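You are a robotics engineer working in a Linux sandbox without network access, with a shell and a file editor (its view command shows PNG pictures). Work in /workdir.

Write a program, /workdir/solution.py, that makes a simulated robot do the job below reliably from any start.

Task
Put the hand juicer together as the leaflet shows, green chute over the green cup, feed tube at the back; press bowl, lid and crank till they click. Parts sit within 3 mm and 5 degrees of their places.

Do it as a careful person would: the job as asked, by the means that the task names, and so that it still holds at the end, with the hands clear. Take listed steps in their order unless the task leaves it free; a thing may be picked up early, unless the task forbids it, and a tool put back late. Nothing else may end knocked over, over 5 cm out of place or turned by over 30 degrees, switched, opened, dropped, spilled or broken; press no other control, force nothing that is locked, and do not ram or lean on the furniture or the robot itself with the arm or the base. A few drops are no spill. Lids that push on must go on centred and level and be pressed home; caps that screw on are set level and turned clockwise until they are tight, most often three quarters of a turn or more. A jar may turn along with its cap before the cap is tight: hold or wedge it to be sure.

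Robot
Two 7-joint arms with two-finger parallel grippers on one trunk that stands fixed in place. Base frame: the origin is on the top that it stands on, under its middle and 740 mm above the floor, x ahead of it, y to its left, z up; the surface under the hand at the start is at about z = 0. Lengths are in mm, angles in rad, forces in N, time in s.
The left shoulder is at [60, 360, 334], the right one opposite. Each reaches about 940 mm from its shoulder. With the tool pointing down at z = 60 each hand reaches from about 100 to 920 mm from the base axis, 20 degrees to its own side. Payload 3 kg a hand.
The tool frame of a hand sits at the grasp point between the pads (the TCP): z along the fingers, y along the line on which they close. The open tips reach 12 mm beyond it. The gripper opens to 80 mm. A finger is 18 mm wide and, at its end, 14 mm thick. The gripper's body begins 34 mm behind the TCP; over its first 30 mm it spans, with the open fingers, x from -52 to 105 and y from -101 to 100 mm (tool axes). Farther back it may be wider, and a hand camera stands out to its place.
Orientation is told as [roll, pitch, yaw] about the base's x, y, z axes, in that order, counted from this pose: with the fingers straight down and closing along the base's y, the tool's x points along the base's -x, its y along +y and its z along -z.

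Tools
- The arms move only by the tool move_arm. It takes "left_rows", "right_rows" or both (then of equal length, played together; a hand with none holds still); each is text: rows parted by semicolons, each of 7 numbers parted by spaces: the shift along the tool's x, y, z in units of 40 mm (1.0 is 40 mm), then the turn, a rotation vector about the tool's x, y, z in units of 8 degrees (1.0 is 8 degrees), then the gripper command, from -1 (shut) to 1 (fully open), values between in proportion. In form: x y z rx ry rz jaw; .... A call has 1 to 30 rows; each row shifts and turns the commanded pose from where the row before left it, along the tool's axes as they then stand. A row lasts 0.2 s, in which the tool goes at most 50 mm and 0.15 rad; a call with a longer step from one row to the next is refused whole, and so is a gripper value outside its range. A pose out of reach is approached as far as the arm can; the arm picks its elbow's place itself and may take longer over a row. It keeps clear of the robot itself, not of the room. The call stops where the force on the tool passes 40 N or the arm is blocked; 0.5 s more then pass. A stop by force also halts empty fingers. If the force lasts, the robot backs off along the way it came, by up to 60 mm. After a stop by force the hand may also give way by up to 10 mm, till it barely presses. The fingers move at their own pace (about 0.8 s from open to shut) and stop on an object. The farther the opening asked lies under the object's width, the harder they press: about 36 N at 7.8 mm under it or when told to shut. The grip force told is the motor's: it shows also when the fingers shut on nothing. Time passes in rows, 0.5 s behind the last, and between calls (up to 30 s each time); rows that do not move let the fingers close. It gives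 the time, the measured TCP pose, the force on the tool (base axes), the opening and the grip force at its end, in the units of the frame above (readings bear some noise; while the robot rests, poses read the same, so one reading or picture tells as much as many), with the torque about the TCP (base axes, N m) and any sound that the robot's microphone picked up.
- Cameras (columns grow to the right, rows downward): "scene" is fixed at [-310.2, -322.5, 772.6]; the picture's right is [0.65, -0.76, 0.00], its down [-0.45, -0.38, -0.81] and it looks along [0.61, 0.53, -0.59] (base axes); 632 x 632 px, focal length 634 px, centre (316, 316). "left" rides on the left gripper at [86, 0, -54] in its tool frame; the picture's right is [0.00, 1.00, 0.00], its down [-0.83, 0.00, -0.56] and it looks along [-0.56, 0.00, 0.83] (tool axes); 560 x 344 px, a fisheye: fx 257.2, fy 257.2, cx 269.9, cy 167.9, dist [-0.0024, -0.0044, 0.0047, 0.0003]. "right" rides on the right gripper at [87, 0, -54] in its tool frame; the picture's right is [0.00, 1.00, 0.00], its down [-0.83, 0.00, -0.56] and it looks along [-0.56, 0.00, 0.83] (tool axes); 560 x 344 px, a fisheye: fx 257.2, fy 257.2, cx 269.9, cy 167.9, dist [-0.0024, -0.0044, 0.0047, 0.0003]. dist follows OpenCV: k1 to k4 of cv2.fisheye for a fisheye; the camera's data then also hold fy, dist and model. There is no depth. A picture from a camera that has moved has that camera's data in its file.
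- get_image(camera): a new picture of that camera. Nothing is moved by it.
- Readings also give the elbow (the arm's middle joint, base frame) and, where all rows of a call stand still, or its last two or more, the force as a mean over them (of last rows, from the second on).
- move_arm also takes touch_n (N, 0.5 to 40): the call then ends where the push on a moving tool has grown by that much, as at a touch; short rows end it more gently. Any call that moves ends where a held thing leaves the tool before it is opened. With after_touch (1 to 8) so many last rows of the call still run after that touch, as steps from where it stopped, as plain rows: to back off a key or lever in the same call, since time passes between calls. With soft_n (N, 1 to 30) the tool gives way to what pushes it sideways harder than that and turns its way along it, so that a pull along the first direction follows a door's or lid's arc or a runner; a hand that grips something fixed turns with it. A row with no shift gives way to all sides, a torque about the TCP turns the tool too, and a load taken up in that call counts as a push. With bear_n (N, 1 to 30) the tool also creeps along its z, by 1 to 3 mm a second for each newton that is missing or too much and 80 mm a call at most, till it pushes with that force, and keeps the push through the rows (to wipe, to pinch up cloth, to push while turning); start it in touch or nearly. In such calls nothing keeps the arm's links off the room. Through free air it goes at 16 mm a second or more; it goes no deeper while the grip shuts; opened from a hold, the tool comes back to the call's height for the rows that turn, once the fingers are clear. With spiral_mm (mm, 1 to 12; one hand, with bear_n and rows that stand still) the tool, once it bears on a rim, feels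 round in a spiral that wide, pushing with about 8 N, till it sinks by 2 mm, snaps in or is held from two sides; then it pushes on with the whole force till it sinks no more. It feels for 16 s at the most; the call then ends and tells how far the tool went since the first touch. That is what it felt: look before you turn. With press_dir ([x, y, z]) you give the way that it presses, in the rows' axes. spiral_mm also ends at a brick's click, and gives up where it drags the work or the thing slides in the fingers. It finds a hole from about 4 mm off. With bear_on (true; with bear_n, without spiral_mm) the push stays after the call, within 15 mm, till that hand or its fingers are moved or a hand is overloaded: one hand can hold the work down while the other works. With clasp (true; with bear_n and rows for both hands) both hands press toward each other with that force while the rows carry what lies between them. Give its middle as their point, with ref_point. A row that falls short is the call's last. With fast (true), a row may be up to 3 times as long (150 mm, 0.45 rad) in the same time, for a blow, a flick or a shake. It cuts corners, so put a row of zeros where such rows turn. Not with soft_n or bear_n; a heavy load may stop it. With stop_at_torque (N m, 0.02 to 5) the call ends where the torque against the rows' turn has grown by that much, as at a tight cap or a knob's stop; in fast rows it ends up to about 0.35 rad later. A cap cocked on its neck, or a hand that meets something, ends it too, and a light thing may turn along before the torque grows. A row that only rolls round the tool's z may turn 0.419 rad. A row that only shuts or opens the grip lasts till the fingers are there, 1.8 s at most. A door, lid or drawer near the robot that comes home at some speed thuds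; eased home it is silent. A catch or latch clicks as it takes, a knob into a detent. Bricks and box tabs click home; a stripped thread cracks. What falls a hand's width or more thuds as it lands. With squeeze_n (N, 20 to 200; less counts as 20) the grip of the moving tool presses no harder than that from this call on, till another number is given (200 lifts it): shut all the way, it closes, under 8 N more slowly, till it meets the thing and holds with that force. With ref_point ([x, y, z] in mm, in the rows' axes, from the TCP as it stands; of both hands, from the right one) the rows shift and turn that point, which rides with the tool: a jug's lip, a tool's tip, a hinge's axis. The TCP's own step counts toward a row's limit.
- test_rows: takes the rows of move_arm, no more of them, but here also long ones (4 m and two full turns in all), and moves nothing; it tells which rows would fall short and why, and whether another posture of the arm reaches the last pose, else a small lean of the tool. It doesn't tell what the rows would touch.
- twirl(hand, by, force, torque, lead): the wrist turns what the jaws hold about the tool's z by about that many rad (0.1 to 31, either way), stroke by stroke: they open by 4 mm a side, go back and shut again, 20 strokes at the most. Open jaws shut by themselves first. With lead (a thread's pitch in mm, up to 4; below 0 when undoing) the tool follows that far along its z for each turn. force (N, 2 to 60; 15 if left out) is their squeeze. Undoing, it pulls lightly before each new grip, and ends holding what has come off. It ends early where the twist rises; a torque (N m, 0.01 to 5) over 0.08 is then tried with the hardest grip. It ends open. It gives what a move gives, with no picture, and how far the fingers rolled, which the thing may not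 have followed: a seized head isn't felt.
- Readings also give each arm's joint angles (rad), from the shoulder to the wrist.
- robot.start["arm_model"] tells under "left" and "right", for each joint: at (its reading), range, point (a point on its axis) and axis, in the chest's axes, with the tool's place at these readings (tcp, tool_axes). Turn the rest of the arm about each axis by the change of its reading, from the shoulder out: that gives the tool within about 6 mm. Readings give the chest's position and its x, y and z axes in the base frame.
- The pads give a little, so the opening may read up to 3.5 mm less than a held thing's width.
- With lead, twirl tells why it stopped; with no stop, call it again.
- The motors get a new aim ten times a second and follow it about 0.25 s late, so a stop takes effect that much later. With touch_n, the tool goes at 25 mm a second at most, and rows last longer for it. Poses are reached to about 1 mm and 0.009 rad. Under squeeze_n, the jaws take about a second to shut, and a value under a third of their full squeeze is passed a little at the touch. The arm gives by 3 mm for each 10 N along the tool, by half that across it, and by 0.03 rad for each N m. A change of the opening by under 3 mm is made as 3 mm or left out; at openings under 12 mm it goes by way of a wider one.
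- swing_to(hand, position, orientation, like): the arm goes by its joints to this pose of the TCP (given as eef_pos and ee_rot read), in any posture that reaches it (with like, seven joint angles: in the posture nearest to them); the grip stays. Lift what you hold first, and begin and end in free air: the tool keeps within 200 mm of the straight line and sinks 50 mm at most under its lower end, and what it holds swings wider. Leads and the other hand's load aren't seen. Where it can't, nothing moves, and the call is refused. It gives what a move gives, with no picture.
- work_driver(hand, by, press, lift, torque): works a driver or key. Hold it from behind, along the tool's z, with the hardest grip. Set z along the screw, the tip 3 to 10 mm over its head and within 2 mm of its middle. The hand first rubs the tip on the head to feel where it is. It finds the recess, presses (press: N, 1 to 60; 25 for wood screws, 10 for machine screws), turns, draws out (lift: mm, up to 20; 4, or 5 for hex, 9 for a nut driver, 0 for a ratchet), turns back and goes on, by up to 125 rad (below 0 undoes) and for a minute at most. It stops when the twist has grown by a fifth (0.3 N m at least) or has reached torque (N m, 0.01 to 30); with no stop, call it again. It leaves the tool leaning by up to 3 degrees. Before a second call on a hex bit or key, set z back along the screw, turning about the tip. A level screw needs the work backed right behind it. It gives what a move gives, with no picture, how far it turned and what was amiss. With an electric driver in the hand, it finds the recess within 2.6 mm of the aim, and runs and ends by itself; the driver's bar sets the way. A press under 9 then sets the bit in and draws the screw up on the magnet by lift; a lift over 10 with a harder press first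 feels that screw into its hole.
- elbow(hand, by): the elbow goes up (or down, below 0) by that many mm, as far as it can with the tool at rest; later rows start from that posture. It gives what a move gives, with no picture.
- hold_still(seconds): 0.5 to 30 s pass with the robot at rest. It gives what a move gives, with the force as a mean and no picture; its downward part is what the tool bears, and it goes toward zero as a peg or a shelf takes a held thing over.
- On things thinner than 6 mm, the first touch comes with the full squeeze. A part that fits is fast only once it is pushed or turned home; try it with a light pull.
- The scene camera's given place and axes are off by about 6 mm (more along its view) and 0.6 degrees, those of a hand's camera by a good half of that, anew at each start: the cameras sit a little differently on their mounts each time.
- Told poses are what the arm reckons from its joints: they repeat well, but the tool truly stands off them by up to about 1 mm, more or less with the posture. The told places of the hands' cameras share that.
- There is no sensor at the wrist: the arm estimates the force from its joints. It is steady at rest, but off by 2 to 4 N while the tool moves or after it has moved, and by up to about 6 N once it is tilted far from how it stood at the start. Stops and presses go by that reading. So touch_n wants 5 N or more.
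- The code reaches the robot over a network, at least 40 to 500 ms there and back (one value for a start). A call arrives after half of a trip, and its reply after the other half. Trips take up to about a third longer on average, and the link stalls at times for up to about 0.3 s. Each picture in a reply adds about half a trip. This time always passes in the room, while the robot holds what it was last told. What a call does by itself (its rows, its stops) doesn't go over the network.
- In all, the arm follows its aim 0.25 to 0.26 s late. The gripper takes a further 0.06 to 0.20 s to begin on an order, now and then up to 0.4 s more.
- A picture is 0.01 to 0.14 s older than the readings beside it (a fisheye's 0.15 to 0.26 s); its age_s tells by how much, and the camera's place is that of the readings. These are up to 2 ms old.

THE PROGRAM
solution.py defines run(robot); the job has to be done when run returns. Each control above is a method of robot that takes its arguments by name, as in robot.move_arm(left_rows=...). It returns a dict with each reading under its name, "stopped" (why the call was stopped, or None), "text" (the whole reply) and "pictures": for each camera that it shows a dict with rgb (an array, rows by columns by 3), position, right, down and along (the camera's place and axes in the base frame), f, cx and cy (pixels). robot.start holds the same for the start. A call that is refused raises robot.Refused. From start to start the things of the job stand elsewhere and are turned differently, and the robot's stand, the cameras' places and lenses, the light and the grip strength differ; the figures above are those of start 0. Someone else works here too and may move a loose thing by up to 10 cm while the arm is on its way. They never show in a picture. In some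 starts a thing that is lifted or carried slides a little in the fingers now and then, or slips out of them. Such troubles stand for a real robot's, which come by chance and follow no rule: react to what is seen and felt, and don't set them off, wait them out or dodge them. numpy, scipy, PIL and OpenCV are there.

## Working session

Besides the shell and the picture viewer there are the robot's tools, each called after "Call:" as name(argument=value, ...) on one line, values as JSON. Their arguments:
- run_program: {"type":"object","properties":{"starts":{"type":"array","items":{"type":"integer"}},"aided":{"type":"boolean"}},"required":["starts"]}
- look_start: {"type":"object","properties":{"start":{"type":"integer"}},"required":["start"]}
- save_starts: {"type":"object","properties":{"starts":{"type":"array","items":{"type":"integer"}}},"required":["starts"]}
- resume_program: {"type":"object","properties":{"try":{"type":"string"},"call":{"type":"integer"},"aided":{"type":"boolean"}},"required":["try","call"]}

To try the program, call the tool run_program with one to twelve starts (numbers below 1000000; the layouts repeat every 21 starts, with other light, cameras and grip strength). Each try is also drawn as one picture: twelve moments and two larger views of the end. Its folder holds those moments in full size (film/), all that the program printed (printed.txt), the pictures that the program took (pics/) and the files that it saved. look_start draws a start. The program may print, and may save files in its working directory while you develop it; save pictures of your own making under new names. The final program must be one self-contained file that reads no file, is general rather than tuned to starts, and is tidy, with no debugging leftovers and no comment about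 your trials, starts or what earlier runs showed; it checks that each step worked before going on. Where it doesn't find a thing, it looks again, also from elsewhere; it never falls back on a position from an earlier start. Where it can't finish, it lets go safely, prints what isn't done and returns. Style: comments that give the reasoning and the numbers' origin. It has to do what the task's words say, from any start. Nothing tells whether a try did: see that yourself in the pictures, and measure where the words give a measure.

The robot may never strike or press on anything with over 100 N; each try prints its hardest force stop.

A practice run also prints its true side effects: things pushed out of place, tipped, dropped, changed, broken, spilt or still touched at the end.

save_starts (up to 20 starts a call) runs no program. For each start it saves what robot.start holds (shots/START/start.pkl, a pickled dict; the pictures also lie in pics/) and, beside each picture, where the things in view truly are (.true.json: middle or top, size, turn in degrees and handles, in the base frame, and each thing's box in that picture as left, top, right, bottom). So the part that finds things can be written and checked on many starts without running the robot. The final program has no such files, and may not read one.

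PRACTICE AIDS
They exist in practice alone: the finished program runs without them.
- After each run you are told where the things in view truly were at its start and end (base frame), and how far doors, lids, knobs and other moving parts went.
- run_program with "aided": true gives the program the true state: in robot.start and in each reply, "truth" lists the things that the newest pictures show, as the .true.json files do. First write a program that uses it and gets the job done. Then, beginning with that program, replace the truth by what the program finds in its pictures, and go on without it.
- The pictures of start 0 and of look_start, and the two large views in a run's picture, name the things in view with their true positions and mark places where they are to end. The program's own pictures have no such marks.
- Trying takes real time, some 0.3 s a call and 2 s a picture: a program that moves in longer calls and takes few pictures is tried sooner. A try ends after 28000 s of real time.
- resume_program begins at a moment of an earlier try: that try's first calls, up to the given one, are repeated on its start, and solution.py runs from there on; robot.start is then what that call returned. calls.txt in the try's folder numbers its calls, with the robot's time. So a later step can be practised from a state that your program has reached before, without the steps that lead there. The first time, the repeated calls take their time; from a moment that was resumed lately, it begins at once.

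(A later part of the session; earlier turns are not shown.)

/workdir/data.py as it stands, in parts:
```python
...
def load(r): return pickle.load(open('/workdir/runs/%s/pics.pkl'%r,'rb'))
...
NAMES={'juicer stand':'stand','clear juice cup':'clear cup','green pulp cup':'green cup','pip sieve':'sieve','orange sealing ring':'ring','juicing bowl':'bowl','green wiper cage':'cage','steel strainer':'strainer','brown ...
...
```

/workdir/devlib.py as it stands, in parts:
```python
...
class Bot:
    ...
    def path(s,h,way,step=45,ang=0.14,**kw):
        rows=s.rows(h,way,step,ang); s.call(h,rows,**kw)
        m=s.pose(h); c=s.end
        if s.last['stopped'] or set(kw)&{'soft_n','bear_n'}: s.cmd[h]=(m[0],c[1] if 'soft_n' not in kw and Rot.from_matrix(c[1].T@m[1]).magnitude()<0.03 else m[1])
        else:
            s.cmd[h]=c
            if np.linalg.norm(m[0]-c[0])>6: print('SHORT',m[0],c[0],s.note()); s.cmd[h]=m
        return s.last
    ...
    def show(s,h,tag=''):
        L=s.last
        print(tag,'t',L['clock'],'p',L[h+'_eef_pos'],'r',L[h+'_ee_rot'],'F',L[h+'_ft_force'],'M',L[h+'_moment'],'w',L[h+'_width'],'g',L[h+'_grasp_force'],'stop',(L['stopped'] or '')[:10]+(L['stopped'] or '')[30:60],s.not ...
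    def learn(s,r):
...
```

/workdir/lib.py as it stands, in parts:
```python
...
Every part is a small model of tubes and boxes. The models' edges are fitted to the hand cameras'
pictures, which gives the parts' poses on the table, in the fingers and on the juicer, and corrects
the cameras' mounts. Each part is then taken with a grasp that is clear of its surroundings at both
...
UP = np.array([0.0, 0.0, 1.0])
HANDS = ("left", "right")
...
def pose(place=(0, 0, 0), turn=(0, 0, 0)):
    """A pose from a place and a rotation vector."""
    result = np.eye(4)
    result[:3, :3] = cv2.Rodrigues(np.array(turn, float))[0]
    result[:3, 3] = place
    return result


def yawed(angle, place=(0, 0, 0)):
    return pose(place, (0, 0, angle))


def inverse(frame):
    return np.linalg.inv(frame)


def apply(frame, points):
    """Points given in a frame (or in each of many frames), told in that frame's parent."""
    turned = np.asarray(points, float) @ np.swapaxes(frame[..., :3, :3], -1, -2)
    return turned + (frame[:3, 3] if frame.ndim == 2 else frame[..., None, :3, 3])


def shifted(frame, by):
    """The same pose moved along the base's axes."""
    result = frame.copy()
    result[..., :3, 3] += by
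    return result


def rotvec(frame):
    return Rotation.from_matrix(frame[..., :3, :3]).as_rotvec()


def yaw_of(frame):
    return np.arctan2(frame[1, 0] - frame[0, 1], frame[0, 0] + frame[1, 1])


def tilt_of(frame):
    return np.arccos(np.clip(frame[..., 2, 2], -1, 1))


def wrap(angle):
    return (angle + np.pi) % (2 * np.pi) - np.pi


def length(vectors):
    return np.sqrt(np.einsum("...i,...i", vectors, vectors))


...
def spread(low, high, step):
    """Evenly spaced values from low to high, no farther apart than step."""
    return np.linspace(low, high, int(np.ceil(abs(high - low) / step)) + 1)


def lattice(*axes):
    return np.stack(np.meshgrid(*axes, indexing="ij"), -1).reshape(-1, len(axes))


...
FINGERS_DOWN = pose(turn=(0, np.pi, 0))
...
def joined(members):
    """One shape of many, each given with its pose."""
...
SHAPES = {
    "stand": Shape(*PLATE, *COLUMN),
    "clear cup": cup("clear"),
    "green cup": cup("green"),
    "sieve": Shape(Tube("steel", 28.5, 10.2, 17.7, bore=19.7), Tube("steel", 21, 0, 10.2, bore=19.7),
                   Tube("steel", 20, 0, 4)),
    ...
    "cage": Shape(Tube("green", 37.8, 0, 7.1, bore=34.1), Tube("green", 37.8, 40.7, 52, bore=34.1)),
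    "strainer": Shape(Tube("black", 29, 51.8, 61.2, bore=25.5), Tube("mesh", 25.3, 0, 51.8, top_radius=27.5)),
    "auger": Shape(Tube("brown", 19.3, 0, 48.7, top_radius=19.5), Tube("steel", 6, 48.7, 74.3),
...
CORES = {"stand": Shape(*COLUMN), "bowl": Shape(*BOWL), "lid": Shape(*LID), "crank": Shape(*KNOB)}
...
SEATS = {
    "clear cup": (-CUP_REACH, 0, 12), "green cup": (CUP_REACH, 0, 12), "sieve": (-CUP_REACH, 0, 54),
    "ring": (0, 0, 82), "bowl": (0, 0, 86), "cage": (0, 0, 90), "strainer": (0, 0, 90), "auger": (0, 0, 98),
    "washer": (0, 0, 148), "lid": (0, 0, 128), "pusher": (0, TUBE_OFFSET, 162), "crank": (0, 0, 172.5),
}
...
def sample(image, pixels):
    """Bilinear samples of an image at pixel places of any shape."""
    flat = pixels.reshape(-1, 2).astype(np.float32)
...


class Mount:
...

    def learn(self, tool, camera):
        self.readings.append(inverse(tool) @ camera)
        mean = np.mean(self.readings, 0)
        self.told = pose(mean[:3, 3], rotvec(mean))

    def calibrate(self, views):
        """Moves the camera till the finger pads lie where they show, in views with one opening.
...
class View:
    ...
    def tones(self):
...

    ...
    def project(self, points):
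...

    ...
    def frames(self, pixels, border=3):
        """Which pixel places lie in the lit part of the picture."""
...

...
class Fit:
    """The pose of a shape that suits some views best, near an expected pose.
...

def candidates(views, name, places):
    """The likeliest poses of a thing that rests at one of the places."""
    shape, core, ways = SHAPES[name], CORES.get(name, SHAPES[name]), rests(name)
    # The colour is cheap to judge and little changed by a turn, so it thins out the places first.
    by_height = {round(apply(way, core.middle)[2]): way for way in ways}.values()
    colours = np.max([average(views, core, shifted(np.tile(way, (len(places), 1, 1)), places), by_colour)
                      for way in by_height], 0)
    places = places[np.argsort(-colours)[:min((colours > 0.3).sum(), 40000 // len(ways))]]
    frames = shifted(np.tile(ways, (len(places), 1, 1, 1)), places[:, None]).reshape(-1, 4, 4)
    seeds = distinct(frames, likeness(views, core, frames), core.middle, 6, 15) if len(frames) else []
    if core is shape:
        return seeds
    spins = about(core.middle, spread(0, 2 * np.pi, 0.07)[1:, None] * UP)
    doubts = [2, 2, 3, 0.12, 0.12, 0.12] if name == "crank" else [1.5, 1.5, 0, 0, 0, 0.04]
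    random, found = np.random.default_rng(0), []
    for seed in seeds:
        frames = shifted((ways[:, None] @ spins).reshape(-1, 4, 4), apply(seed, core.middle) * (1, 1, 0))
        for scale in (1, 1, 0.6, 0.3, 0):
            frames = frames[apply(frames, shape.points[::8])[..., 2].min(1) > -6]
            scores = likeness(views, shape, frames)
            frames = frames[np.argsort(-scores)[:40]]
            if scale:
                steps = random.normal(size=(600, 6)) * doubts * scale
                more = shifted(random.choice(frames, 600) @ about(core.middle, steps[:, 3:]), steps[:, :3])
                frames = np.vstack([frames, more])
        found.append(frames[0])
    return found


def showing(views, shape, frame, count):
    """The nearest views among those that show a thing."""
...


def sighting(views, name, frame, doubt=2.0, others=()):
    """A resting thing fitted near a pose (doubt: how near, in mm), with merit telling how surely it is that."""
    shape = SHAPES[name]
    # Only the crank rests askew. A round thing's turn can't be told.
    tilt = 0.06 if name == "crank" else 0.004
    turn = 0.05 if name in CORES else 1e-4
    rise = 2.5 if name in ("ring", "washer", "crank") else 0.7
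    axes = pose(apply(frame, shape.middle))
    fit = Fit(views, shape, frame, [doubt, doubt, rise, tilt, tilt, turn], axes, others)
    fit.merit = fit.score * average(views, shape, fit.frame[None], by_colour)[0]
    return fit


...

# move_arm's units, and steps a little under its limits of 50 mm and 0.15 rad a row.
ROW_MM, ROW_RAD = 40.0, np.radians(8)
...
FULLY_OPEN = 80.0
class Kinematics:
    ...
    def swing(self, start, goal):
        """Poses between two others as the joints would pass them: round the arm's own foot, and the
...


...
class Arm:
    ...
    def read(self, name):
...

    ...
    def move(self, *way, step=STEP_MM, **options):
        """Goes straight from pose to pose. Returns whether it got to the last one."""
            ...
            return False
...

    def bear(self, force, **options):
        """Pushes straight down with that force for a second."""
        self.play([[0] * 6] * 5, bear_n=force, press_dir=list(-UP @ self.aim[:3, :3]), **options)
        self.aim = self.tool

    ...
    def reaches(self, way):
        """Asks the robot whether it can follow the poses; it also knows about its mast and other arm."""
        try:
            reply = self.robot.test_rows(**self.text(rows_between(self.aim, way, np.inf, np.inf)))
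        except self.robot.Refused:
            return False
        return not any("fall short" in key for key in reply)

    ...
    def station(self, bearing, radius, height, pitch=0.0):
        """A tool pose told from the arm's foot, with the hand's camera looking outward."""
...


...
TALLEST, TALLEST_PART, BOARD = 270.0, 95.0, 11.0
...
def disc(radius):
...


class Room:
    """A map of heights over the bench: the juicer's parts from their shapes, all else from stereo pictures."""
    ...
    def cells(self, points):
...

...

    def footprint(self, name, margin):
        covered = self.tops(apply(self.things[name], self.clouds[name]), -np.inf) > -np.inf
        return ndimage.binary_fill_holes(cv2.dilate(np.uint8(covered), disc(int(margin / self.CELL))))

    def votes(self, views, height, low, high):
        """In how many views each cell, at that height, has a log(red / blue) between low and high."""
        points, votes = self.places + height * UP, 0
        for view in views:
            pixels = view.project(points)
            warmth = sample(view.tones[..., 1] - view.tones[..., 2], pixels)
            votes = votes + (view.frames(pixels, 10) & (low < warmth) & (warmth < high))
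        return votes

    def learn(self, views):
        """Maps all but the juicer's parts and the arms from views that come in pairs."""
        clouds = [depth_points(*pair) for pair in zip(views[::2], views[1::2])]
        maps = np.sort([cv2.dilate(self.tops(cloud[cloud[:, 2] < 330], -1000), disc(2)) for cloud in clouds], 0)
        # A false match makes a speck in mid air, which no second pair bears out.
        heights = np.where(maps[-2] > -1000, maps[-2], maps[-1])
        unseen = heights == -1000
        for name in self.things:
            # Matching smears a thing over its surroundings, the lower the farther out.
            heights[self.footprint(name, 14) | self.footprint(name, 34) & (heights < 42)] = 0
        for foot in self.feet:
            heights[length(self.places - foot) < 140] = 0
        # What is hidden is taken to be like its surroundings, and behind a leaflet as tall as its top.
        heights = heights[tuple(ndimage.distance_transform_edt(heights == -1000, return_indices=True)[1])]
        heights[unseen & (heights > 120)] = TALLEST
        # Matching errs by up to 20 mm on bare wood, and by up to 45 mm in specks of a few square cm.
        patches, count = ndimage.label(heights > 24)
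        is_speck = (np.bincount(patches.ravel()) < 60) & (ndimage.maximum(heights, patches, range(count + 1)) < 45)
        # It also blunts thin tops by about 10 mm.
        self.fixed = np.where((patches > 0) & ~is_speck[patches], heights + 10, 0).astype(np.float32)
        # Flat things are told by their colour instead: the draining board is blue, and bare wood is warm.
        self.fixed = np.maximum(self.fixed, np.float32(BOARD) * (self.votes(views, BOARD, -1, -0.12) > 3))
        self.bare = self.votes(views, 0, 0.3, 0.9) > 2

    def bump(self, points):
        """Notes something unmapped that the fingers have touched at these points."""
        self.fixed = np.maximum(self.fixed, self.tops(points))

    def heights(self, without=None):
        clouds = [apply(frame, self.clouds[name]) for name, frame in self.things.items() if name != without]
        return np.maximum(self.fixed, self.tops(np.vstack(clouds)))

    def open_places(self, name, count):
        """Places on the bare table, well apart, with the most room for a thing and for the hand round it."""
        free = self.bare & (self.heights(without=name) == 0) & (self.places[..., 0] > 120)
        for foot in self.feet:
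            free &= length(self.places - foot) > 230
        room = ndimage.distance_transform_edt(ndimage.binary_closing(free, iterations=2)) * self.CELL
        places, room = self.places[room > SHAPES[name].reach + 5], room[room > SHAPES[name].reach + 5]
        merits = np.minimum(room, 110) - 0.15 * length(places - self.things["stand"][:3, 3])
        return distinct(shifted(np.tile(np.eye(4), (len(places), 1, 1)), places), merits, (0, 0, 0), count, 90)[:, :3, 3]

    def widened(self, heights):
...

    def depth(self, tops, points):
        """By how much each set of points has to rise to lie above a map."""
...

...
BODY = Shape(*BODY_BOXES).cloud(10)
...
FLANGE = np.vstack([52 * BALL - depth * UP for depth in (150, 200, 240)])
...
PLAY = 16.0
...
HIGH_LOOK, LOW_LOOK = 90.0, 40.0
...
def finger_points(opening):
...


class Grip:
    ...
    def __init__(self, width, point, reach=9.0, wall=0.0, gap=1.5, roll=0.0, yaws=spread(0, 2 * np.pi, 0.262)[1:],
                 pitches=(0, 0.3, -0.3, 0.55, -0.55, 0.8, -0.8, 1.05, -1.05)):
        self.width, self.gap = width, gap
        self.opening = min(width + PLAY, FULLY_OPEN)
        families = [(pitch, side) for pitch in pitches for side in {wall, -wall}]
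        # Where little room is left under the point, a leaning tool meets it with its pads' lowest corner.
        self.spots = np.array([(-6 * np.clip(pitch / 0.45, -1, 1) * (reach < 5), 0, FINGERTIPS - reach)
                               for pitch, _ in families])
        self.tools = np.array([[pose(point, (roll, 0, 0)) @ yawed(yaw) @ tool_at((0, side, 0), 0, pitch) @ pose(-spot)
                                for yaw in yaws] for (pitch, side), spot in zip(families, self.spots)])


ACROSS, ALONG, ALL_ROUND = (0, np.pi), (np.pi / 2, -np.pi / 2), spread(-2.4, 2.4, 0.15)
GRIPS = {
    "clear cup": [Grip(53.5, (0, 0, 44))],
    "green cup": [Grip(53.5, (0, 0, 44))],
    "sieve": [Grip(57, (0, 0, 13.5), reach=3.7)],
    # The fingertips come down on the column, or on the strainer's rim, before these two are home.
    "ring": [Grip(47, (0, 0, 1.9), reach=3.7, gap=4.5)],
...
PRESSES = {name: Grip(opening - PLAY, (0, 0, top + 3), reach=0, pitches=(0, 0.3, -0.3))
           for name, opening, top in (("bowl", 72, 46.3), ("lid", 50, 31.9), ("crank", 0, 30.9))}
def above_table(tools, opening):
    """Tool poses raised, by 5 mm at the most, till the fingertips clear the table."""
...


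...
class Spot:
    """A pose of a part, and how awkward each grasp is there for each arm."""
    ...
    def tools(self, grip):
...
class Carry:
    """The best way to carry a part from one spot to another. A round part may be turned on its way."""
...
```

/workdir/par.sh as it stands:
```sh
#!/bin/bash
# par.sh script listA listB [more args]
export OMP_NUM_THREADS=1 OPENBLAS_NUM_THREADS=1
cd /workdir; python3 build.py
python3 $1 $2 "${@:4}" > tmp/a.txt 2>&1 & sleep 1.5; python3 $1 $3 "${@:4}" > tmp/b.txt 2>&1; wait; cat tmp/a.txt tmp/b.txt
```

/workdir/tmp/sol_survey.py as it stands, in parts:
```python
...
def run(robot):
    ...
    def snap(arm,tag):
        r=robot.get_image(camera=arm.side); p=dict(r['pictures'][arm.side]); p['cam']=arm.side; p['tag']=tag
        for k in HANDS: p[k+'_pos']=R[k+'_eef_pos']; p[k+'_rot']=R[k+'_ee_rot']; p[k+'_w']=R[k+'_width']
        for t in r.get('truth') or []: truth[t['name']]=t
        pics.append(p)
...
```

View /workdir/tmp/o.png

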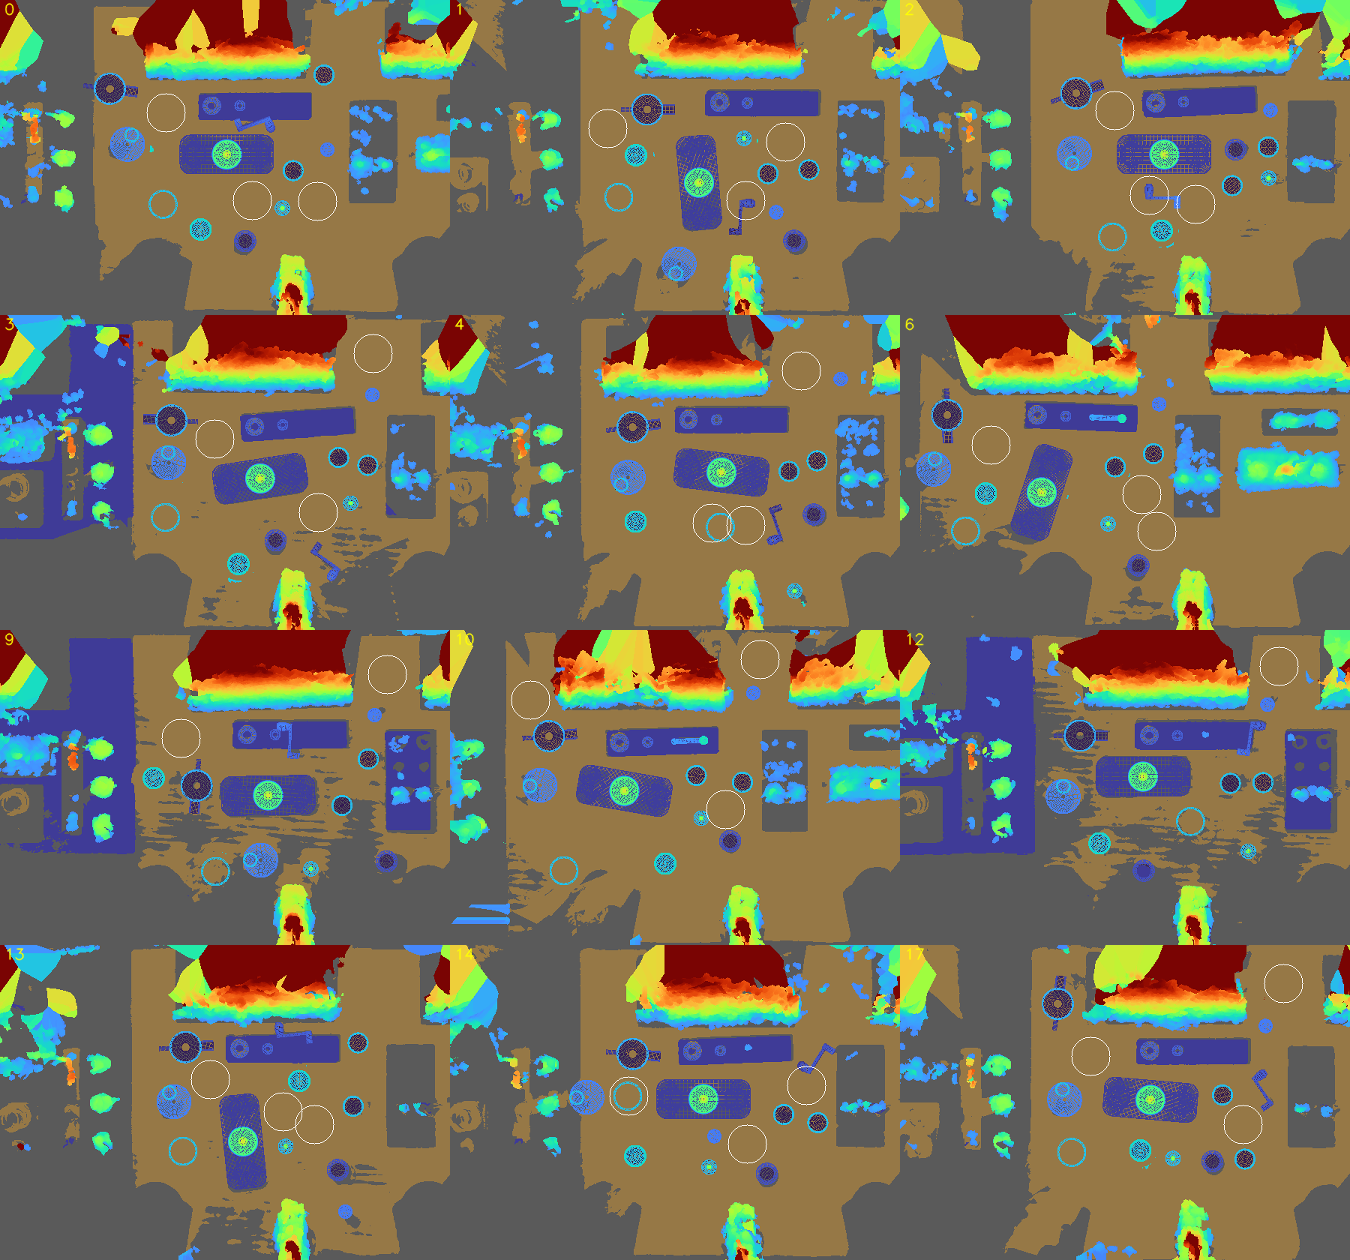

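```bash
cd /workdir; python3 - <<'E'
def sub(f,a,b):
    t=open(f).read(); assert t.count(a)==1,(f,a,t.count(a)); open(f,'w').write(t.replace(a,b))
f='src/g_room.py'
t=open(f).read(); i=t.index('    def votes('); j=t.index('    def learn(')
t=t[:i]+'''    def warmth(self, view):
        """log(red / blue) of each cell as a view shows it."""
        pixels = view.project(self.places + BOARD * UP)
        return np.where(view.frames(pixels, 10), sample(view.tones[..., 1] - view.tones[..., 2], pixels), np.nan)

'''+t[j:]
i=t.index('        # Flat things are told'); j=t.index('    def bump(')
t=t[:i]+'''        # Flat things are told by their colour instead, counted from that of the wood round the stand:
        # the grey mats are bluer by about 0.45, the draining board by 0.9.
        warmth = np.array([self.warmth(view) for view in views])
        warmth -= np.nanmedian(warmth[:, length(self.places - self.things["stand"][:3, 3]) < 300])
        self.fixed = np.maximum(self.fixed, np.float32(BOARD) * ((warmth < -0.65).sum(0) > 3))
        self.bare = ndimage.binary_closing((np.abs(warmth) < 0.22).sum(0) > 2, iterations=2)

'''+t[j:]
open(f,'w').write(t)
sub(f,'''        heights[unseen & (heights > 120)] = TALLEST
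''','''        behind = np.maximum.accumulate((heights > 100) & (self.places[..., 0] > 500))
        heights = np.maximum(heights, np.maximum.accumulate(behind * np.where(unseen, TALLEST, heights)))
''')
sub(f,"ndimage.binary_closing(free, iterations=2)","free")
E
cat > src/i_job.py <<'E'
# ---------------------------------------------------------------------------------------------
# The job

# Where each arm waits, and from where it looks over the bench: bearing, radius, height and pitch.
# The right arm has a wall at its side, so it waits straight ahead.
PARKING = {"left": (1.9, 450, 460), "right": (-0.1, 400, 460)}
LOOKOUTS = {"left": [(0.85, 400, 320, 0.7), (0.15, 450, 320, 0.5), (-0.45, 450, 320, 0.6), (-1.0, 400, 320, 0.7)],
            "right": [(0.35, 430, 320, 0.55), (0.7, 620, 320, 0.45), (1.15, 620, 320, 0.6), (0.95, 400, 320, 0.7)]}
BENCH = lattice(spread(-20, 660, 4), spread(-330, 770, 4), [0])
# Things that can't be mistaken come first, since the place of each one is barred to the rest.
SEARCH_ORDER = ["stand", "lid", "bowl", "cage", "strainer", "auger", "green cup", "pusher", "ring", "washer",
                "crank", "clear cup", "sieve"]
# True sightings have a merit of 0.2 and more.
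LEAST_MERIT = 0.15
# The force reading is off by up to 4 N on the move.
TOUCH = 6.0
ATTEMPTS = 6


class Setback(Exception):
    """A step went wrong. The hands are empty, so it can be tried again."""


class Job:
    def __init__(self, robot):
        readings = dict(robot.start)
        self.arms = [Arm(robot, side, readings) for side in HANDS]
        self.room = Room([arm.kinematics.shoulder * (1, 1, 0) for arm in self.arms])
        self.things = self.room.things
        self.seated = []
        self.busy = None

    # -- Getting about ----------------------------------------------------------------------------

    def route(self, arm, goal, load=None):
        """Poses that lead up, round and down to a goal. load is a held part's name and pose in the hand."""
        points = [finger_points(arm.opening), BODY, FLANGE]
        if load:
            points.append(apply(load[1], self.room.clouds[load[0]][::4]))
        points = np.vstack(points)
        # A loose part may have been moved to anywhere, so the hand stays above all of them.
        tops = np.maximum(self.room.widened(self.room.heights(without=load and load[0]))[-1], TALLEST_PART) + 12
        ends = np.array([arm.aim, goal])
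        ends = shifted(ends, self.room.depth(tops, apply(ends, points))[:, None] * UP)
        way = arm.kinematics.swing(*ends)
        # The swing's bulge would carry the hand toward the leaflets and the wall.
        way[:, 0, 3] = np.minimum(way[:, 0, 3], max(*ends[:, 0, 3], 460))
        levels = way[:, 2, 3] + self.room.depth(tops, apply(way, points))
        way[:, 2, 3] = ndimage.maximum_filter1d(levels, 7)
        return [*way[:-1:3], way[-1], goal]

    def travel(self, arm, goal, load=None):
        if not arm.move(*self.route(arm, goal, load)):
            raise Setback(f"the {arm.side} arm didn't get to {np.round(goal[:3, 3])}")

    def use(self, arm):
        """Parks the other arm, so that this one has the bench to itself."""
        if self.busy not in (None, arm):
            self.travel(self.busy, self.busy.station(*PARKING[self.busy.side]))
        self.busy = arm

    # -- Finding the parts ------------------------------------------------------------------------

    def survey(self):
        """Pairs of views of the whole bench."""
        views = []
        for arm in self.arms:
            self.use(arm)
            arm.opening = FULLY_OPEN
            own = []
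            for lookout in LOOKOUTS[arm.side]:
                # The pair is 56 mm apart, which gives depths to about 6 mm.
                self.travel(arm, arm.station(*lookout) @ pose((0, -28, 0)))
                own.append(arm.look())
                arm.move(arm.aim @ pose((0, 56, 0)))
                own.append(arm.look())
            arm.mount.calibrate(own)
            views += own
        return views

    def others(self, name):
        return [(SHAPES[other], frame) for other, frame in self.things.items() if other != name]

    def find(self, name, views, places, hunches=()):
        """Looks for a thing at the places and at the poses of hunches. Returns whether it was found."""
        shape = SHAPES[name]
        if name == "washer" and "ring" in self.things and name not in self.things:
            # Other kits have white rings too; this one lies on the board with the orange ring.
            places = places[length(places - self.things["ring"][:3, 3]) < 200]
        taken = self.room.footprint([other for other in self.things if other != name], 6)
        places = places[~taken[self.room.cells(places)]]
        fits = []
        for frame in [*hunches, *candidates(views[::2] if len(views) > 8 else views, name, places)]:
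            if nearest := showing(views, shape, frame, 6):
                fits.append(sighting(nearest, name, frame, others=self.others(name)))
        best = max(fits, key=lambda fit: fit.merit, default=None)
        if best and best.merit > LEAST_MERIT:
            self.things[name] = best.frame
            return True
        return False

    def begin(self):
        for arm in self.arms:
            # The hands start close to the back wall, where they have no room to turn.
            x, y, _ = arm.aim[:3, 3]
            arm.move(shifted(arm.aim, (min(500 - x, 0), 0, 380 - arm.aim[2, 3])))
        self.busy = self.arms[1]
        views = self.survey()
        for name in SEARCH_ORDER:
            if not self.find(name, views, BENCH):
                raise Setback(f"the {name} can't be found")
        self.room.learn(views)

    def near(self, name, radius):
        middle = apply(self.things[name], SHAPES[name].middle)
        return BENCH[length(BENCH[:, :2] - middle[:2]) < radius]

    def search(self, name):
        """Finds a part that isn't where it was: from close by if that does, else from all lookouts."""
        arm, views = self.busy, []
        middle = apply(self.things[name], SHAPES[name].middle)
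        bearing = arm.kinematics.bearing(pose(middle))
        radius = np.clip(length((middle - arm.kinematics.shoulder)[:2]) - 40, 380, 720)
        for side in (-70, 70):
            self.travel(arm, arm.station(bearing + side / radius, radius, 260, 0.3))
            views.append(arm.look())
        if not (self.find(name, views, self.near(name, 160)) or self.find(name, self.survey(), BENCH)):
            raise Setback(f"the {name} can't be found")

    # -- Planning ---------------------------------------------------------------------------------

    def seat(self, name):
        return self.things["stand"] @ pose(SEATS[name])

    def spot(self, name, frame=None, **options):
        return Spot(self.room, self.arms, name, self.things[name] if frame is None else frame, **options)

    def plan(self, start, goal):
        """The best carry that the robot agrees it can reach, or None."""
        for _ in range(25):
            carry = Carry(start, goal, self.busy)
            if carry.cost == np.inf:
                break
            self.use(carry.arm)
            for spot, pick in zip(carry.spots, carry.picks):
                tool = spot.tools(carry.grip)[pick]
                way = carry.arm.kinematics.swing(carry.arm.aim, shifted(tool, HIGH_LOOK * UP))
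                way[:, 2, 3] = np.maximum(way[:, 2, 3], way[-1, 2, 3])
                if not carry.arm.reaches([*way[:-1:8], way[-1], tool]):
                    spot.costs[carry.arm, carry.grip][pick] = np.inf
                    break
            else:
                return carry
        return None

    def set_aside(self, name):
        """Moves a part into the open, to where it can be taken in a way that suits its seat."""
        start, seat = self.spot(name), self.spot(name, self.seat(name), leaving=True)
        choices = []
        for place in self.room.open_places(name, 3):
            for frame in restings(name, place):
                stop = self.spot(name, frame, leaving=True)
                choices.append((Carry(start, stop).cost + Carry(stop, seat).cost, stop))
        for cost, stop in sorted(choices, key=lambda choice: choice[0])[:4]:
            if cost < np.inf and (carry := self.plan(start, stop)):
                return self.put(carry, self.take(carry))
        raise Setback(f"there is no way to take the {name}")

    # -- Taking and putting -----------------------------------------------------------------------

    def take(self, carry):
        """Grips the part and returns its pose in the hand."""
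        arm, name, grip, pick = carry.arm, carry.name, carry.grip, carry.picks[0]
        planned = self.things[name]

        def grasp():
            return above_table(self.things[name] @ grip.tools[pick], grip.opening)

        def lower(height):
            if not arm.move(shifted(grasp(), height * UP), touch_n=TOUCH) and length((arm.tool - grasp())[:3, 3]) > height + 2:
                self.room.bump(apply(arm.tool, finger_points(grip.opening)))
                raise Setback(f"the hand met something on its way to the {name}")

        arm.opening = grip.opening
        self.travel(arm, shifted(grasp(), HIGH_LOOK * UP))
        views = [arm.look()]
        if not self.find(name, views, self.near(name, 125), [planned]):
            self.search(name)
        if length((grasp() - planned @ grip.tools[pick])[:3, 3]) > 12:
            raise Setback(f"the {name} isn't where it was")
        self.things[name] = sighting(views, name, planned, 3, self.others(name)).frame
        arm.move(shifted(grasp(), HIGH_LOOK * UP))
        lower(LOW_LOOK)
        views.append(arm.look())
        fit = sighting(views, name, self.things[name], 1.5, self.others(name))
        if fit.merit < LEAST_MERIT:
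            raise Setback(f"the {name} isn't where it was")
        self.things[name] = fit.frame
        arm.move(shifted(grasp(), LOW_LOOK * UP))
        lower(0)
        arm.grip(0, squeeze_n=grip.squeeze)
        if not grip.holds(arm.width):
            arm.grip(grip.opening)
            raise Setback(f"the grip on the {name} failed")
        # The jaws have pulled the part into their middle.
        held = inverse(arm.tool) @ self.things[name]
        return shifted(held, (0, -apply(held, (grip.tools[pick] @ pose(grip.spots[pick[0]]))[:3, 3])[1], 0))

    def in_hand(self, view, carry, held):
        """The held part's pose as a view shows it. The pads fix it but for sliding along them."""
        shape, pivot = SHAPES[carry.name], pose(carry.grip.spots[carry.picks[0][0]])
        turn = 0.03 if carry.name in CORES else 0.004
        fits = [Fit([view], shape, held, sigmas, pivot, carried=True)
                for sigmas in ([0.7, 0.2, 0.5, 0.005, 0.01, turn], [4, 0.3, 4, 0.01, 0.12, turn])]
        return fits[int(fits[1].score > fits[0].score + 0.08)].frame

    def locate_juicer(self, views, others=(), doubt=1.5):
        """Fits the stand with all that is on it. It slides a little whenever a part is guided onto it."""
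        stand = self.things["stand"]
        members = {name: inverse(stand) @ self.things[name] for name in ["stand", *self.seated]}
        juicer = joined([(SHAPES[name], frame) for name, frame in members.items()])
        fit = Fit(views, juicer, stand, [doubt, doubt, 0.6, 0.003, 0.003, doubt / 100], others=others)
        for name, frame in members.items():
            self.things[name] = fit.frame @ frame
        return fit.score

    def put(self, carry, held):
        arm, name, grip, spot = carry.arm, carry.name, carry.grip, carry.spots[1]
        seating = length((spot.frame - self.seat(name))[:3, 3]) < 10
        spin = 0 if name in CORES else yaw_of(inverse(spot.frame) @ spot.tools(grip)[carry.picks[1]] @ held)
        entry = self.room.depth(spot.maps[1], apply(spot.frame, self.room.clouds[name]))

        def tool(height):
            return shifted((self.seat(name) if seating else spot.frame) @ yawed(spin) @ inverse(held), height * UP)

        def left_to_go():
            return (arm.tool - tool(0))[2, 3]

        self.travel(arm, tool(entry + 14), (name, held))
        for _ in range(3):
            view = arm.look()
            if not grip.holds(arm.width):
                raise Setback(f"the {name} slipped out")
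            held = self.in_hand(view, carry, held)
            if seating:
                self.locate_juicer([view], [(SHAPES[name], view.tool @ held)])
            arm.move(tool(entry + 10), tool(entry + 4))
            arm.move(tool(-1), touch_n=TOUCH)
            if seating and left_to_go() > grip.gap + 1:
                arm.bear(8, spiral_mm=3)
            if left_to_go() < grip.gap + 1 or not seating:
                break
            arm.move(shifted(arm.aim, (entry + 14 - left_to_go()) * UP))
        self.things[name] = arm.tool @ held
        arm.grip(grip.opening)
        arm.move(shifted(arm.aim, 70 * UP))
        view = arm.look()
        if seating:
            self.check(name, [view], self.seat(name) @ yawed(spin))
        else:
            self.things[name] = sighting([view], name, spot.frame, 4).frame

    def check(self, name, views, seat):
        """Makes sure from pictures that a part sits in its place."""
        shape, stand = SHAPES[name], self.things["stand"]
        self.locate_juicer(views, [(shape, seat)])
        seat = self.things["stand"] @ inverse(stand) @ seat
        turn = 0.05 if name in CORES else 1e-4
        # The cups stand free on the plate; all else is guided, and can only be stuck too high.
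        doubts = [3, 3, 0.5, 0.005, 0.005, turn] if name.endswith("cup") else [0.8, 0.8, 4, 0.02, 0.02, turn]
        fit = Fit(views, shape, seat, doubts, others=self.others(name))
        self.things[name] = fit.frame
        miss = inverse(seat) @ fit.frame
        if fit.score < 0.3 or length(miss[:2, 3]) > 2.2 or abs(miss[2, 3]) > 3 or length(rotvec(miss)) > 0.06:
            raise Setback(f"the {name} doesn't sit in its place")
        self.seated.append(name)

    def press(self, name):
        """Pushes a part down with the fingertips till it clicks."""
        push = PRESSES[name]
        spot = self.spot(name, grips=[push])
        carry = self.plan(spot, spot)
        if not carry:
            raise Setback(f"there is no way to press the {name}")
        arm, tool = carry.arm, spot.tools(push)[carry.picks[0]]
        arm.opening = push.opening
        self.travel(arm, shifted(tool, 8 * UP))
        # These clips take about 20 N. At 3 mm for each 10 N, the arm's give is part of the way.
        for force in (26, 36):
            arm.move(shifted(tool, -20 * UP), touch_n=force, step=1.5)
            arm.move(shifted(tool, 8 * UP))
            if any(arm.sounds for arm in self.arms):
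                return
        raise Setback(f"the {name} doesn't click")

    # -- The leaflet's steps ----------------------------------------------------------------------

    def bring(self, name):
        start = self.spot(name)
        if carry := self.plan(start, self.spot(name, self.seat(name), leaving=True)):
            for arm in self.arms:
                arm.sounds.clear()
            self.put(carry, self.take(carry))
        elif any(np.isfinite(costs).any() for costs in start.costs.values()):
            self.set_aside(name)
        else:
            loose = [other for other in SEATS if other != name and other not in self.seated]
            self.set_aside(min(loose, key=lambda other: length(apply(self.things[other], SHAPES[other].points) - start.frame[:3, 3]).min()))

    def assemble(self, name):
        for _ in range(ATTEMPTS):
            try:
                if name not in self.seated:
                    self.bring(name)
                if name in self.seated:
                    return name in PRESSES and self.press(name)
            except Setback as setback:
                print(f"Trying again, as {setback}.")
        raise Setback(f"the {name} isn't in its place")

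    def work(self):
        for name in SEATS:
            if name not in self.seated:
                self.assemble(name)

    def finish(self):
        self.travel(self.busy, self.busy.station(*PARKING[self.busy.side]))


def run(robot):
    job = Job(robot)
    try:
        job.begin()
        job.work()
    except Setback as setback:
        print(f"Not done: {setback}.")
    job.finish()
E
python3 - <<'E'
def sub(f,a,b):
    t=open(f).read(); assert t.count(a)==1,(f,a,t.count(a)); open(f,'w').write(t.replace(a,b))
f='/workdir/src/g_room.py'
t=open(f).read(); i=t.index('    def footprint('); j=t.index('    def warmth(')
t=t[:i]+'''    def footprint(self, names, margin):
        """The cells within margin of some things."""
        covered = np.zeros(self.SIZE, np.uint8)
        for name in names:
            covered[self.cells(apply(self.things[name], self.clouds[name]))] = 1
        return cv2.dilate(np.uint8(ndimage.binary_fill_holes(cv2.dilate(covered, disc(1)))), disc(int(margin / self.CELL))) > 0

'''+t[j:]
open(f,'w').write(t)
sub(f,'''        for name in self.things:
            # Matching smears a thing over its surroundings, the lower the farther out.
            heights[self.footprint(name, 14) | self.footprint(name, 34) & (heights < 42)] = 0
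''','''        # Matching smears a thing over its surroundings, the lower the farther out.
        heights[self.footprint(self.things, 12) | self.footprint(self.things, 32) & (heights < 42)] = 0
''')
sub(f,"return np.maximum(self.fixed, self.tops(np.vstack(clouds)))","return np.maximum(self.fixed, self.tops(np.vstack([*clouds, np.empty((0, 3))])))")
f='/workdir/src/h_plan.py'
sub(f,'''        self.opening = min(width + PLAY, FULLY_OPEN)
''','''        self.opening = min(width + PLAY, FULLY_OPEN)
        # The wide parts are thin-walled or of rubber, and get the lightest grip; the others get all of it.
        self.squeeze = 20 if width > 40 else 200
''')
sub(f,'''for (pitch, side), spot in zip(families, self.spots)])
''','''for (pitch, side), spot in zip(families, self.spots)])

    def holds(self, width):
        """Whether the jaws have the part at this opening. The pads give by up to 3.5 mm."""
        return max(self.width - 5, 1) < width < self.width + 2.5
''')
f='/workdir/src/e_find.py'
sub(f,'''def candidates(''','''def restings(name, place):
    """Poses in which a thing may be put down at a place."""
    shape, yaws = SHAPES[name], spread(0, 2 * np.pi, np.pi / 4)[1:] if name in CORES else [0]
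    if name != "crank":
        return [yawed(yaw, place) for yaw in yaws]
    return [yawed(yaw, place + 11 * UP) @ pose(turn=(roll, 0, 0)) @ pose(-shape.middle)
            for yaw in yaws for roll in (np.pi / 2, -np.pi / 2)]


def candidates(''')
E
cat > devjob.py <<'E'
"""dev wrapper: logs, saves views and state"""
import sys,pickle,time,os,traceback
sys.path.insert(0,'/workdir')
import lib
from lib import *
from data import NAMES
LOG=open('log.txt','a')
def log(*a): print(*a,file=LOG,flush=True)
f1=lambda a,n=1: ' '.join('%.*f'%(n,x) for x in np.ravel(a))
class Spy:
    def __init__(s,robot,n=0): s.r=robot; s.n=n; s.start=robot.start; s.Refused=robot.Refused; s.truth={NAMES.get(t['name'],t['name']):t for t in robot.start.get('truth') or []}; s.pics=0; s.clock=0
    def __getattr__(s,k):
        if k.startswith('__'): raise AttributeError(k)
        def call(**kw):
            s.n+=1
            r=getattr(s.r,k)(**kw); s.clock=r.get('clock',s.clock)
            for t in r.get('truth') or []: s.truth[NAMES.get(t['name'],t['name'])]=t
            if k=='move_arm':
                h='left' if 'left_rows' in kw else 'right'; o={a:b for a,b in kw.items() if not a.endswith('rows') and a!='press_dir'}
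                if o or r['stopped'] or 'heard' in r: log('      #%d t%.0f'%(s.n,s.clock),h[0],o,'pos',f1(r[h+'_eef_pos']),'F',f1(r[h+'_ft_force']),'w %.1f'%r[h+'_width'],r['stopped'] or '',r.get('heard',''),[a for a in r if 'reach' in a or 'spiral' in a or 'sank' in a])
            if k=='test_rows' and any('fall short' in a for a in r): log('      #%d test:'%s.n,r['text'][:200].replace('\n',' / '))
            return r
        return call
def true_frame(spy,n):
    t=spy.truth.get(n)
    if not t: return None
    s=SHAPES[n]; f=yawed(np.radians(t['yaw']),t['centre'])
    return shifted(f,-f[:3,:3]@(s.middle if n in('bowl','crank') else s.middle*(0,0,1)))
def err(spy,n,frame):
    T=true_frame(spy,n)
    if T is None: return ''
    if n=='crank' and tilt_of(frame)>0.3: return 'err '+f1(apply(frame,SHAPES[n].middle)-spy.truth[n]['centre'])
    return 'err '+f1((frame-T)[:3,3])+(' y%.1f'%np.degrees(wrap(yaw_of(frame)-yaw_of(T))) if n in CORES else '')
SPY=[None]; JOB=[None]; VIEWS=[]
_look=Arm.look
def look(arm):
    v=_look(arm); k=len(VIEWS); v.id=k; VIEWS.append(1)
    pickle.dump(dict(picture={a:b for a,b in v.picture.items()},width=v.width,side=arm.side,fix=arm.mount.fix,told=arm.mount.told,things=dict(JOB[0].things),truth=dict(SPY[0].truth)),open('v%03d.pkl'%k,'wb'))
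    return v
Arm.look=look
_Fit=Fit.__init__
def fit_init(s,views,shape,frame,sigmas,axes=None,others=(),carried=False):
    _Fit(s,views,shape,frame,sigmas,axes,others,carried)
    who=sys._getframe(1).f_code.co_name
    if who=='<listcomp>': who=sys._getframe(2).f_code.co_name
    if who not in('sighting',): log('    fit',who,[getattr(v,'id','') for v in views],'score %.2f seen %.0f'%(s.score,s.seen),'step',f1(s.step[:3]),'/',f1(np.degrees(s.step[3:])))
Fit.__init__=fit_init
_sight=lib.sighting
def sight(views,name,frame,*a,**k):
    f=_sight(views,name,frame,*a,**k)
    if len(views)<4 and (f.merit>0.1 or sys._getframe(1).f_code.co_name!='find'): log('    sight',sys._getframe(1).f_code.co_name,name,[v.id for v in views],'merit %.2f score %.2f'%(f.merit,f.score),'at',f1(f.frame[:3,3]),'step',f1(f.step[:3]),err(SPY[0],name,f.frame))
    return f
lib.sighting=sight
class DevJob(Job):
    def save(s,tag):
        spy=SPY[0]
        for a in s.arms: a.robot=None
        R=s.arms[0].readings; R.pop('pictures',None)
        pl=s.room.places; s.room.places=None
        pickle.dump((s,spy.n,spy.truth),open('state_%s.pkl'%tag.replace(' ','_'),'wb')); s.room.places=pl
        for a in s.arms: a.robot=spy
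    def begin(s):
        super().begin()
        for n in SHAPES: log('  found',n,f1(s.things[n][:3,3],0),err(SPY[0],n,s.things[n]))
    def assemble(s,name,*a):
        log('== %s call %d t%.0f real %.0f'%(name,SPY[0].n,SPY[0].clock,time.time()-T0)); s.save(name); return super().assemble(name,*a)
    def plan(s,*a,**k):
        c=super().plan(*a,**k)
        if c: log('  plan',c.name,c.arm.side,'grip',GRIPS[c.name].index(c.grip) if c.grip in GRIPS[c.name] else 'press','cost %.1f'%c.cost,'lean',f1([tilt_of(q.tools(c.grip)[i]@FINGERS_DOWN) for q,i in zip(c.spots,c.picks)],2),'to',f1(c.spots[1].frame[:3,3],0))
        else: log('  no plan')
        return c
    def in_hand(s,view,carry,held,*a):
        h=super().in_hand(view,carry,held,*a); log('    held',err(SPY[0],carry.name,view.tool@h),'stand',err(SPY[0],'stand',s.things['stand'])); return h
    def check(s,name,*a,**k):
        try: return super().check(name,*a,**k)
        finally:
            A,B=true_frame(SPY[0],'stand'),true_frame(SPY[0],name)
            if A is not None and B is not None: m=inverse(A@pose(SEATS[name]))@B; log('    TRUE miss',f1(m[:3,3]),'y%.1f'%np.degrees(yaw_of(m)) if name in CORES else '','stand',err(SPY[0],'stand',s.things['stand']))
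_si=Setback.__init__
def si(s,*a): Exception.__init__(s,*a); log('  !!',*a)
Setback.__init__=si
T0=time.time()
def run(robot,state=None):
    spy=SPY[0]=Spy(robot)
    if state:
        job,spy.n,truth=pickle.load(open(state,'rb')); spy.truth={**truth,**spy.truth}; JOB[0]=job
        job.room.places=Room([]).places
        for a in job.arms: a.robot=spy
        job.begin=lambda:None
        DevJob.save=lambda s,t:None
    else: job=JOB[0]=DevJob(spy)
    lib.Job=lambda robot:job
    try: lib.run(spy)
    except Exception: log(traceback.format_exc()); print(traceback.format_exc()[-600:])
    log('end t%.0f real %.0f'%(spy.clock,time.time()-T0))
E
cat > solution.py <<'E'
import sys; sys.path.insert(0,'/workdir')
import devjob
def run(robot): devjob.run(robot)
E
python3 build.py; python3 -c "import lib"; ./par.sh tmp/pl4.py 9 14
```

```text
(no output)
```

Call:
run_program(starts=[5], aided=true)

```text
start 5: the program ran to its end; ended at 433 s after 248 calls; force stops 0; side effects: none; picture: runs/015_start5/film.png
truly, at the start (base frame, mm): juicer stand middle [351.0, 78.0, 58.0], turned -89.0 degrees; clear juice cup middle [361.0, -99.0, 26.0], turned -80.0 degrees; green pulp cup middle [452.0, -195.0, 26.0], turned -135.0 degrees; pip sieve middle [168.0, 39.0, 9.0], turned -98.0 degrees; orange sealing ring middle [491.0, 167.0, 20.0], turned -97.0 degrees; green wiper cage middle [199.0, 304.0, 26.0], turned 136.0 degrees; steel strainer middle [225.0, 150.0, 31.0], turned 167.0 degrees; brown auger middle [253.0, 54.0, 48.0], turned 156.0 degrees; white thrust washer middle [483.0, 92.0, 20.0], turned -97.0 degrees; green pusher middle [176.0, -52.0, 16.0], turned -105.0 degrees; juicing bowl middle [509.0, 394.0, 23.0], turned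 80.0 degrees; juicer lid middle [348.0, 327.0, 26.0], turned -68.0 degrees; crank middle [470.0, -18.0, 39.0], turned -97.0 degrees; leaflet middle [647.0, 57.0, 133.0], turned -89.0 degrees; large white ring middle [458.0, -278.0, 20.0], turned -90.0 degrees; blue draining board middle [478.0, 53.0, 14.0], turned -97.0 degrees
truly, at the end (base frame, mm): juicer stand middle [351.0, 78.0, 58.0], turned -89.0 degrees; clear juice cup middle [350.0, 162.0, 38.0], turned -50.0 degrees; green pulp cup middle [352.0, -8.0, 38.0], turned -87.0 degrees; pip sieve middle [350.0, 163.0, 63.0], turned -97.0 degrees; orange sealing ring middle [351.0, 78.0, 84.0], turned -36.0 degrees; green wiper cage middle [350.0, 77.0, 116.0], turned -124.0 degrees; steel strainer middle [351.0, 78.0, 121.0], turned -103.0 degrees; brown auger middle [351.0, 78.0, 146.0], turned -82.0 degrees; white thrust washer middle [483.0, 92.0, 20.0], turned -97.0 degrees; green pusher middle [176.0, -52.0, 16.0], turned -105.0 degrees; juicing bowl middle [351.0, 76.0, 109.0], turned -89.0 degrees; juicer lid middle [348.0, 327.0, 26.0], turned -68.0 degrees; crank middle [470.0, -18.0, 39.0], turned -97.0 degrees; large white ring middle [458.0, -342.0, 20.0], turned -90.0 degrees; leaflet middle [642.0, -550.0, 133.0], turned -90.0 degrees; small white ring middle [393.0, -342.0, 20.0], turned -90.0 degrees
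Trying again, as the hand met something on its way to the washer.
Trying again, as there is no way to take the crank.
Trying again, as there is no way to take the crank.
Trying again, as there is no way to take the crank.
Trying again, as there is no way to take the crank.
Trying again, as there is no way to take the crank.
Not done: the washer isn't in its place.
```

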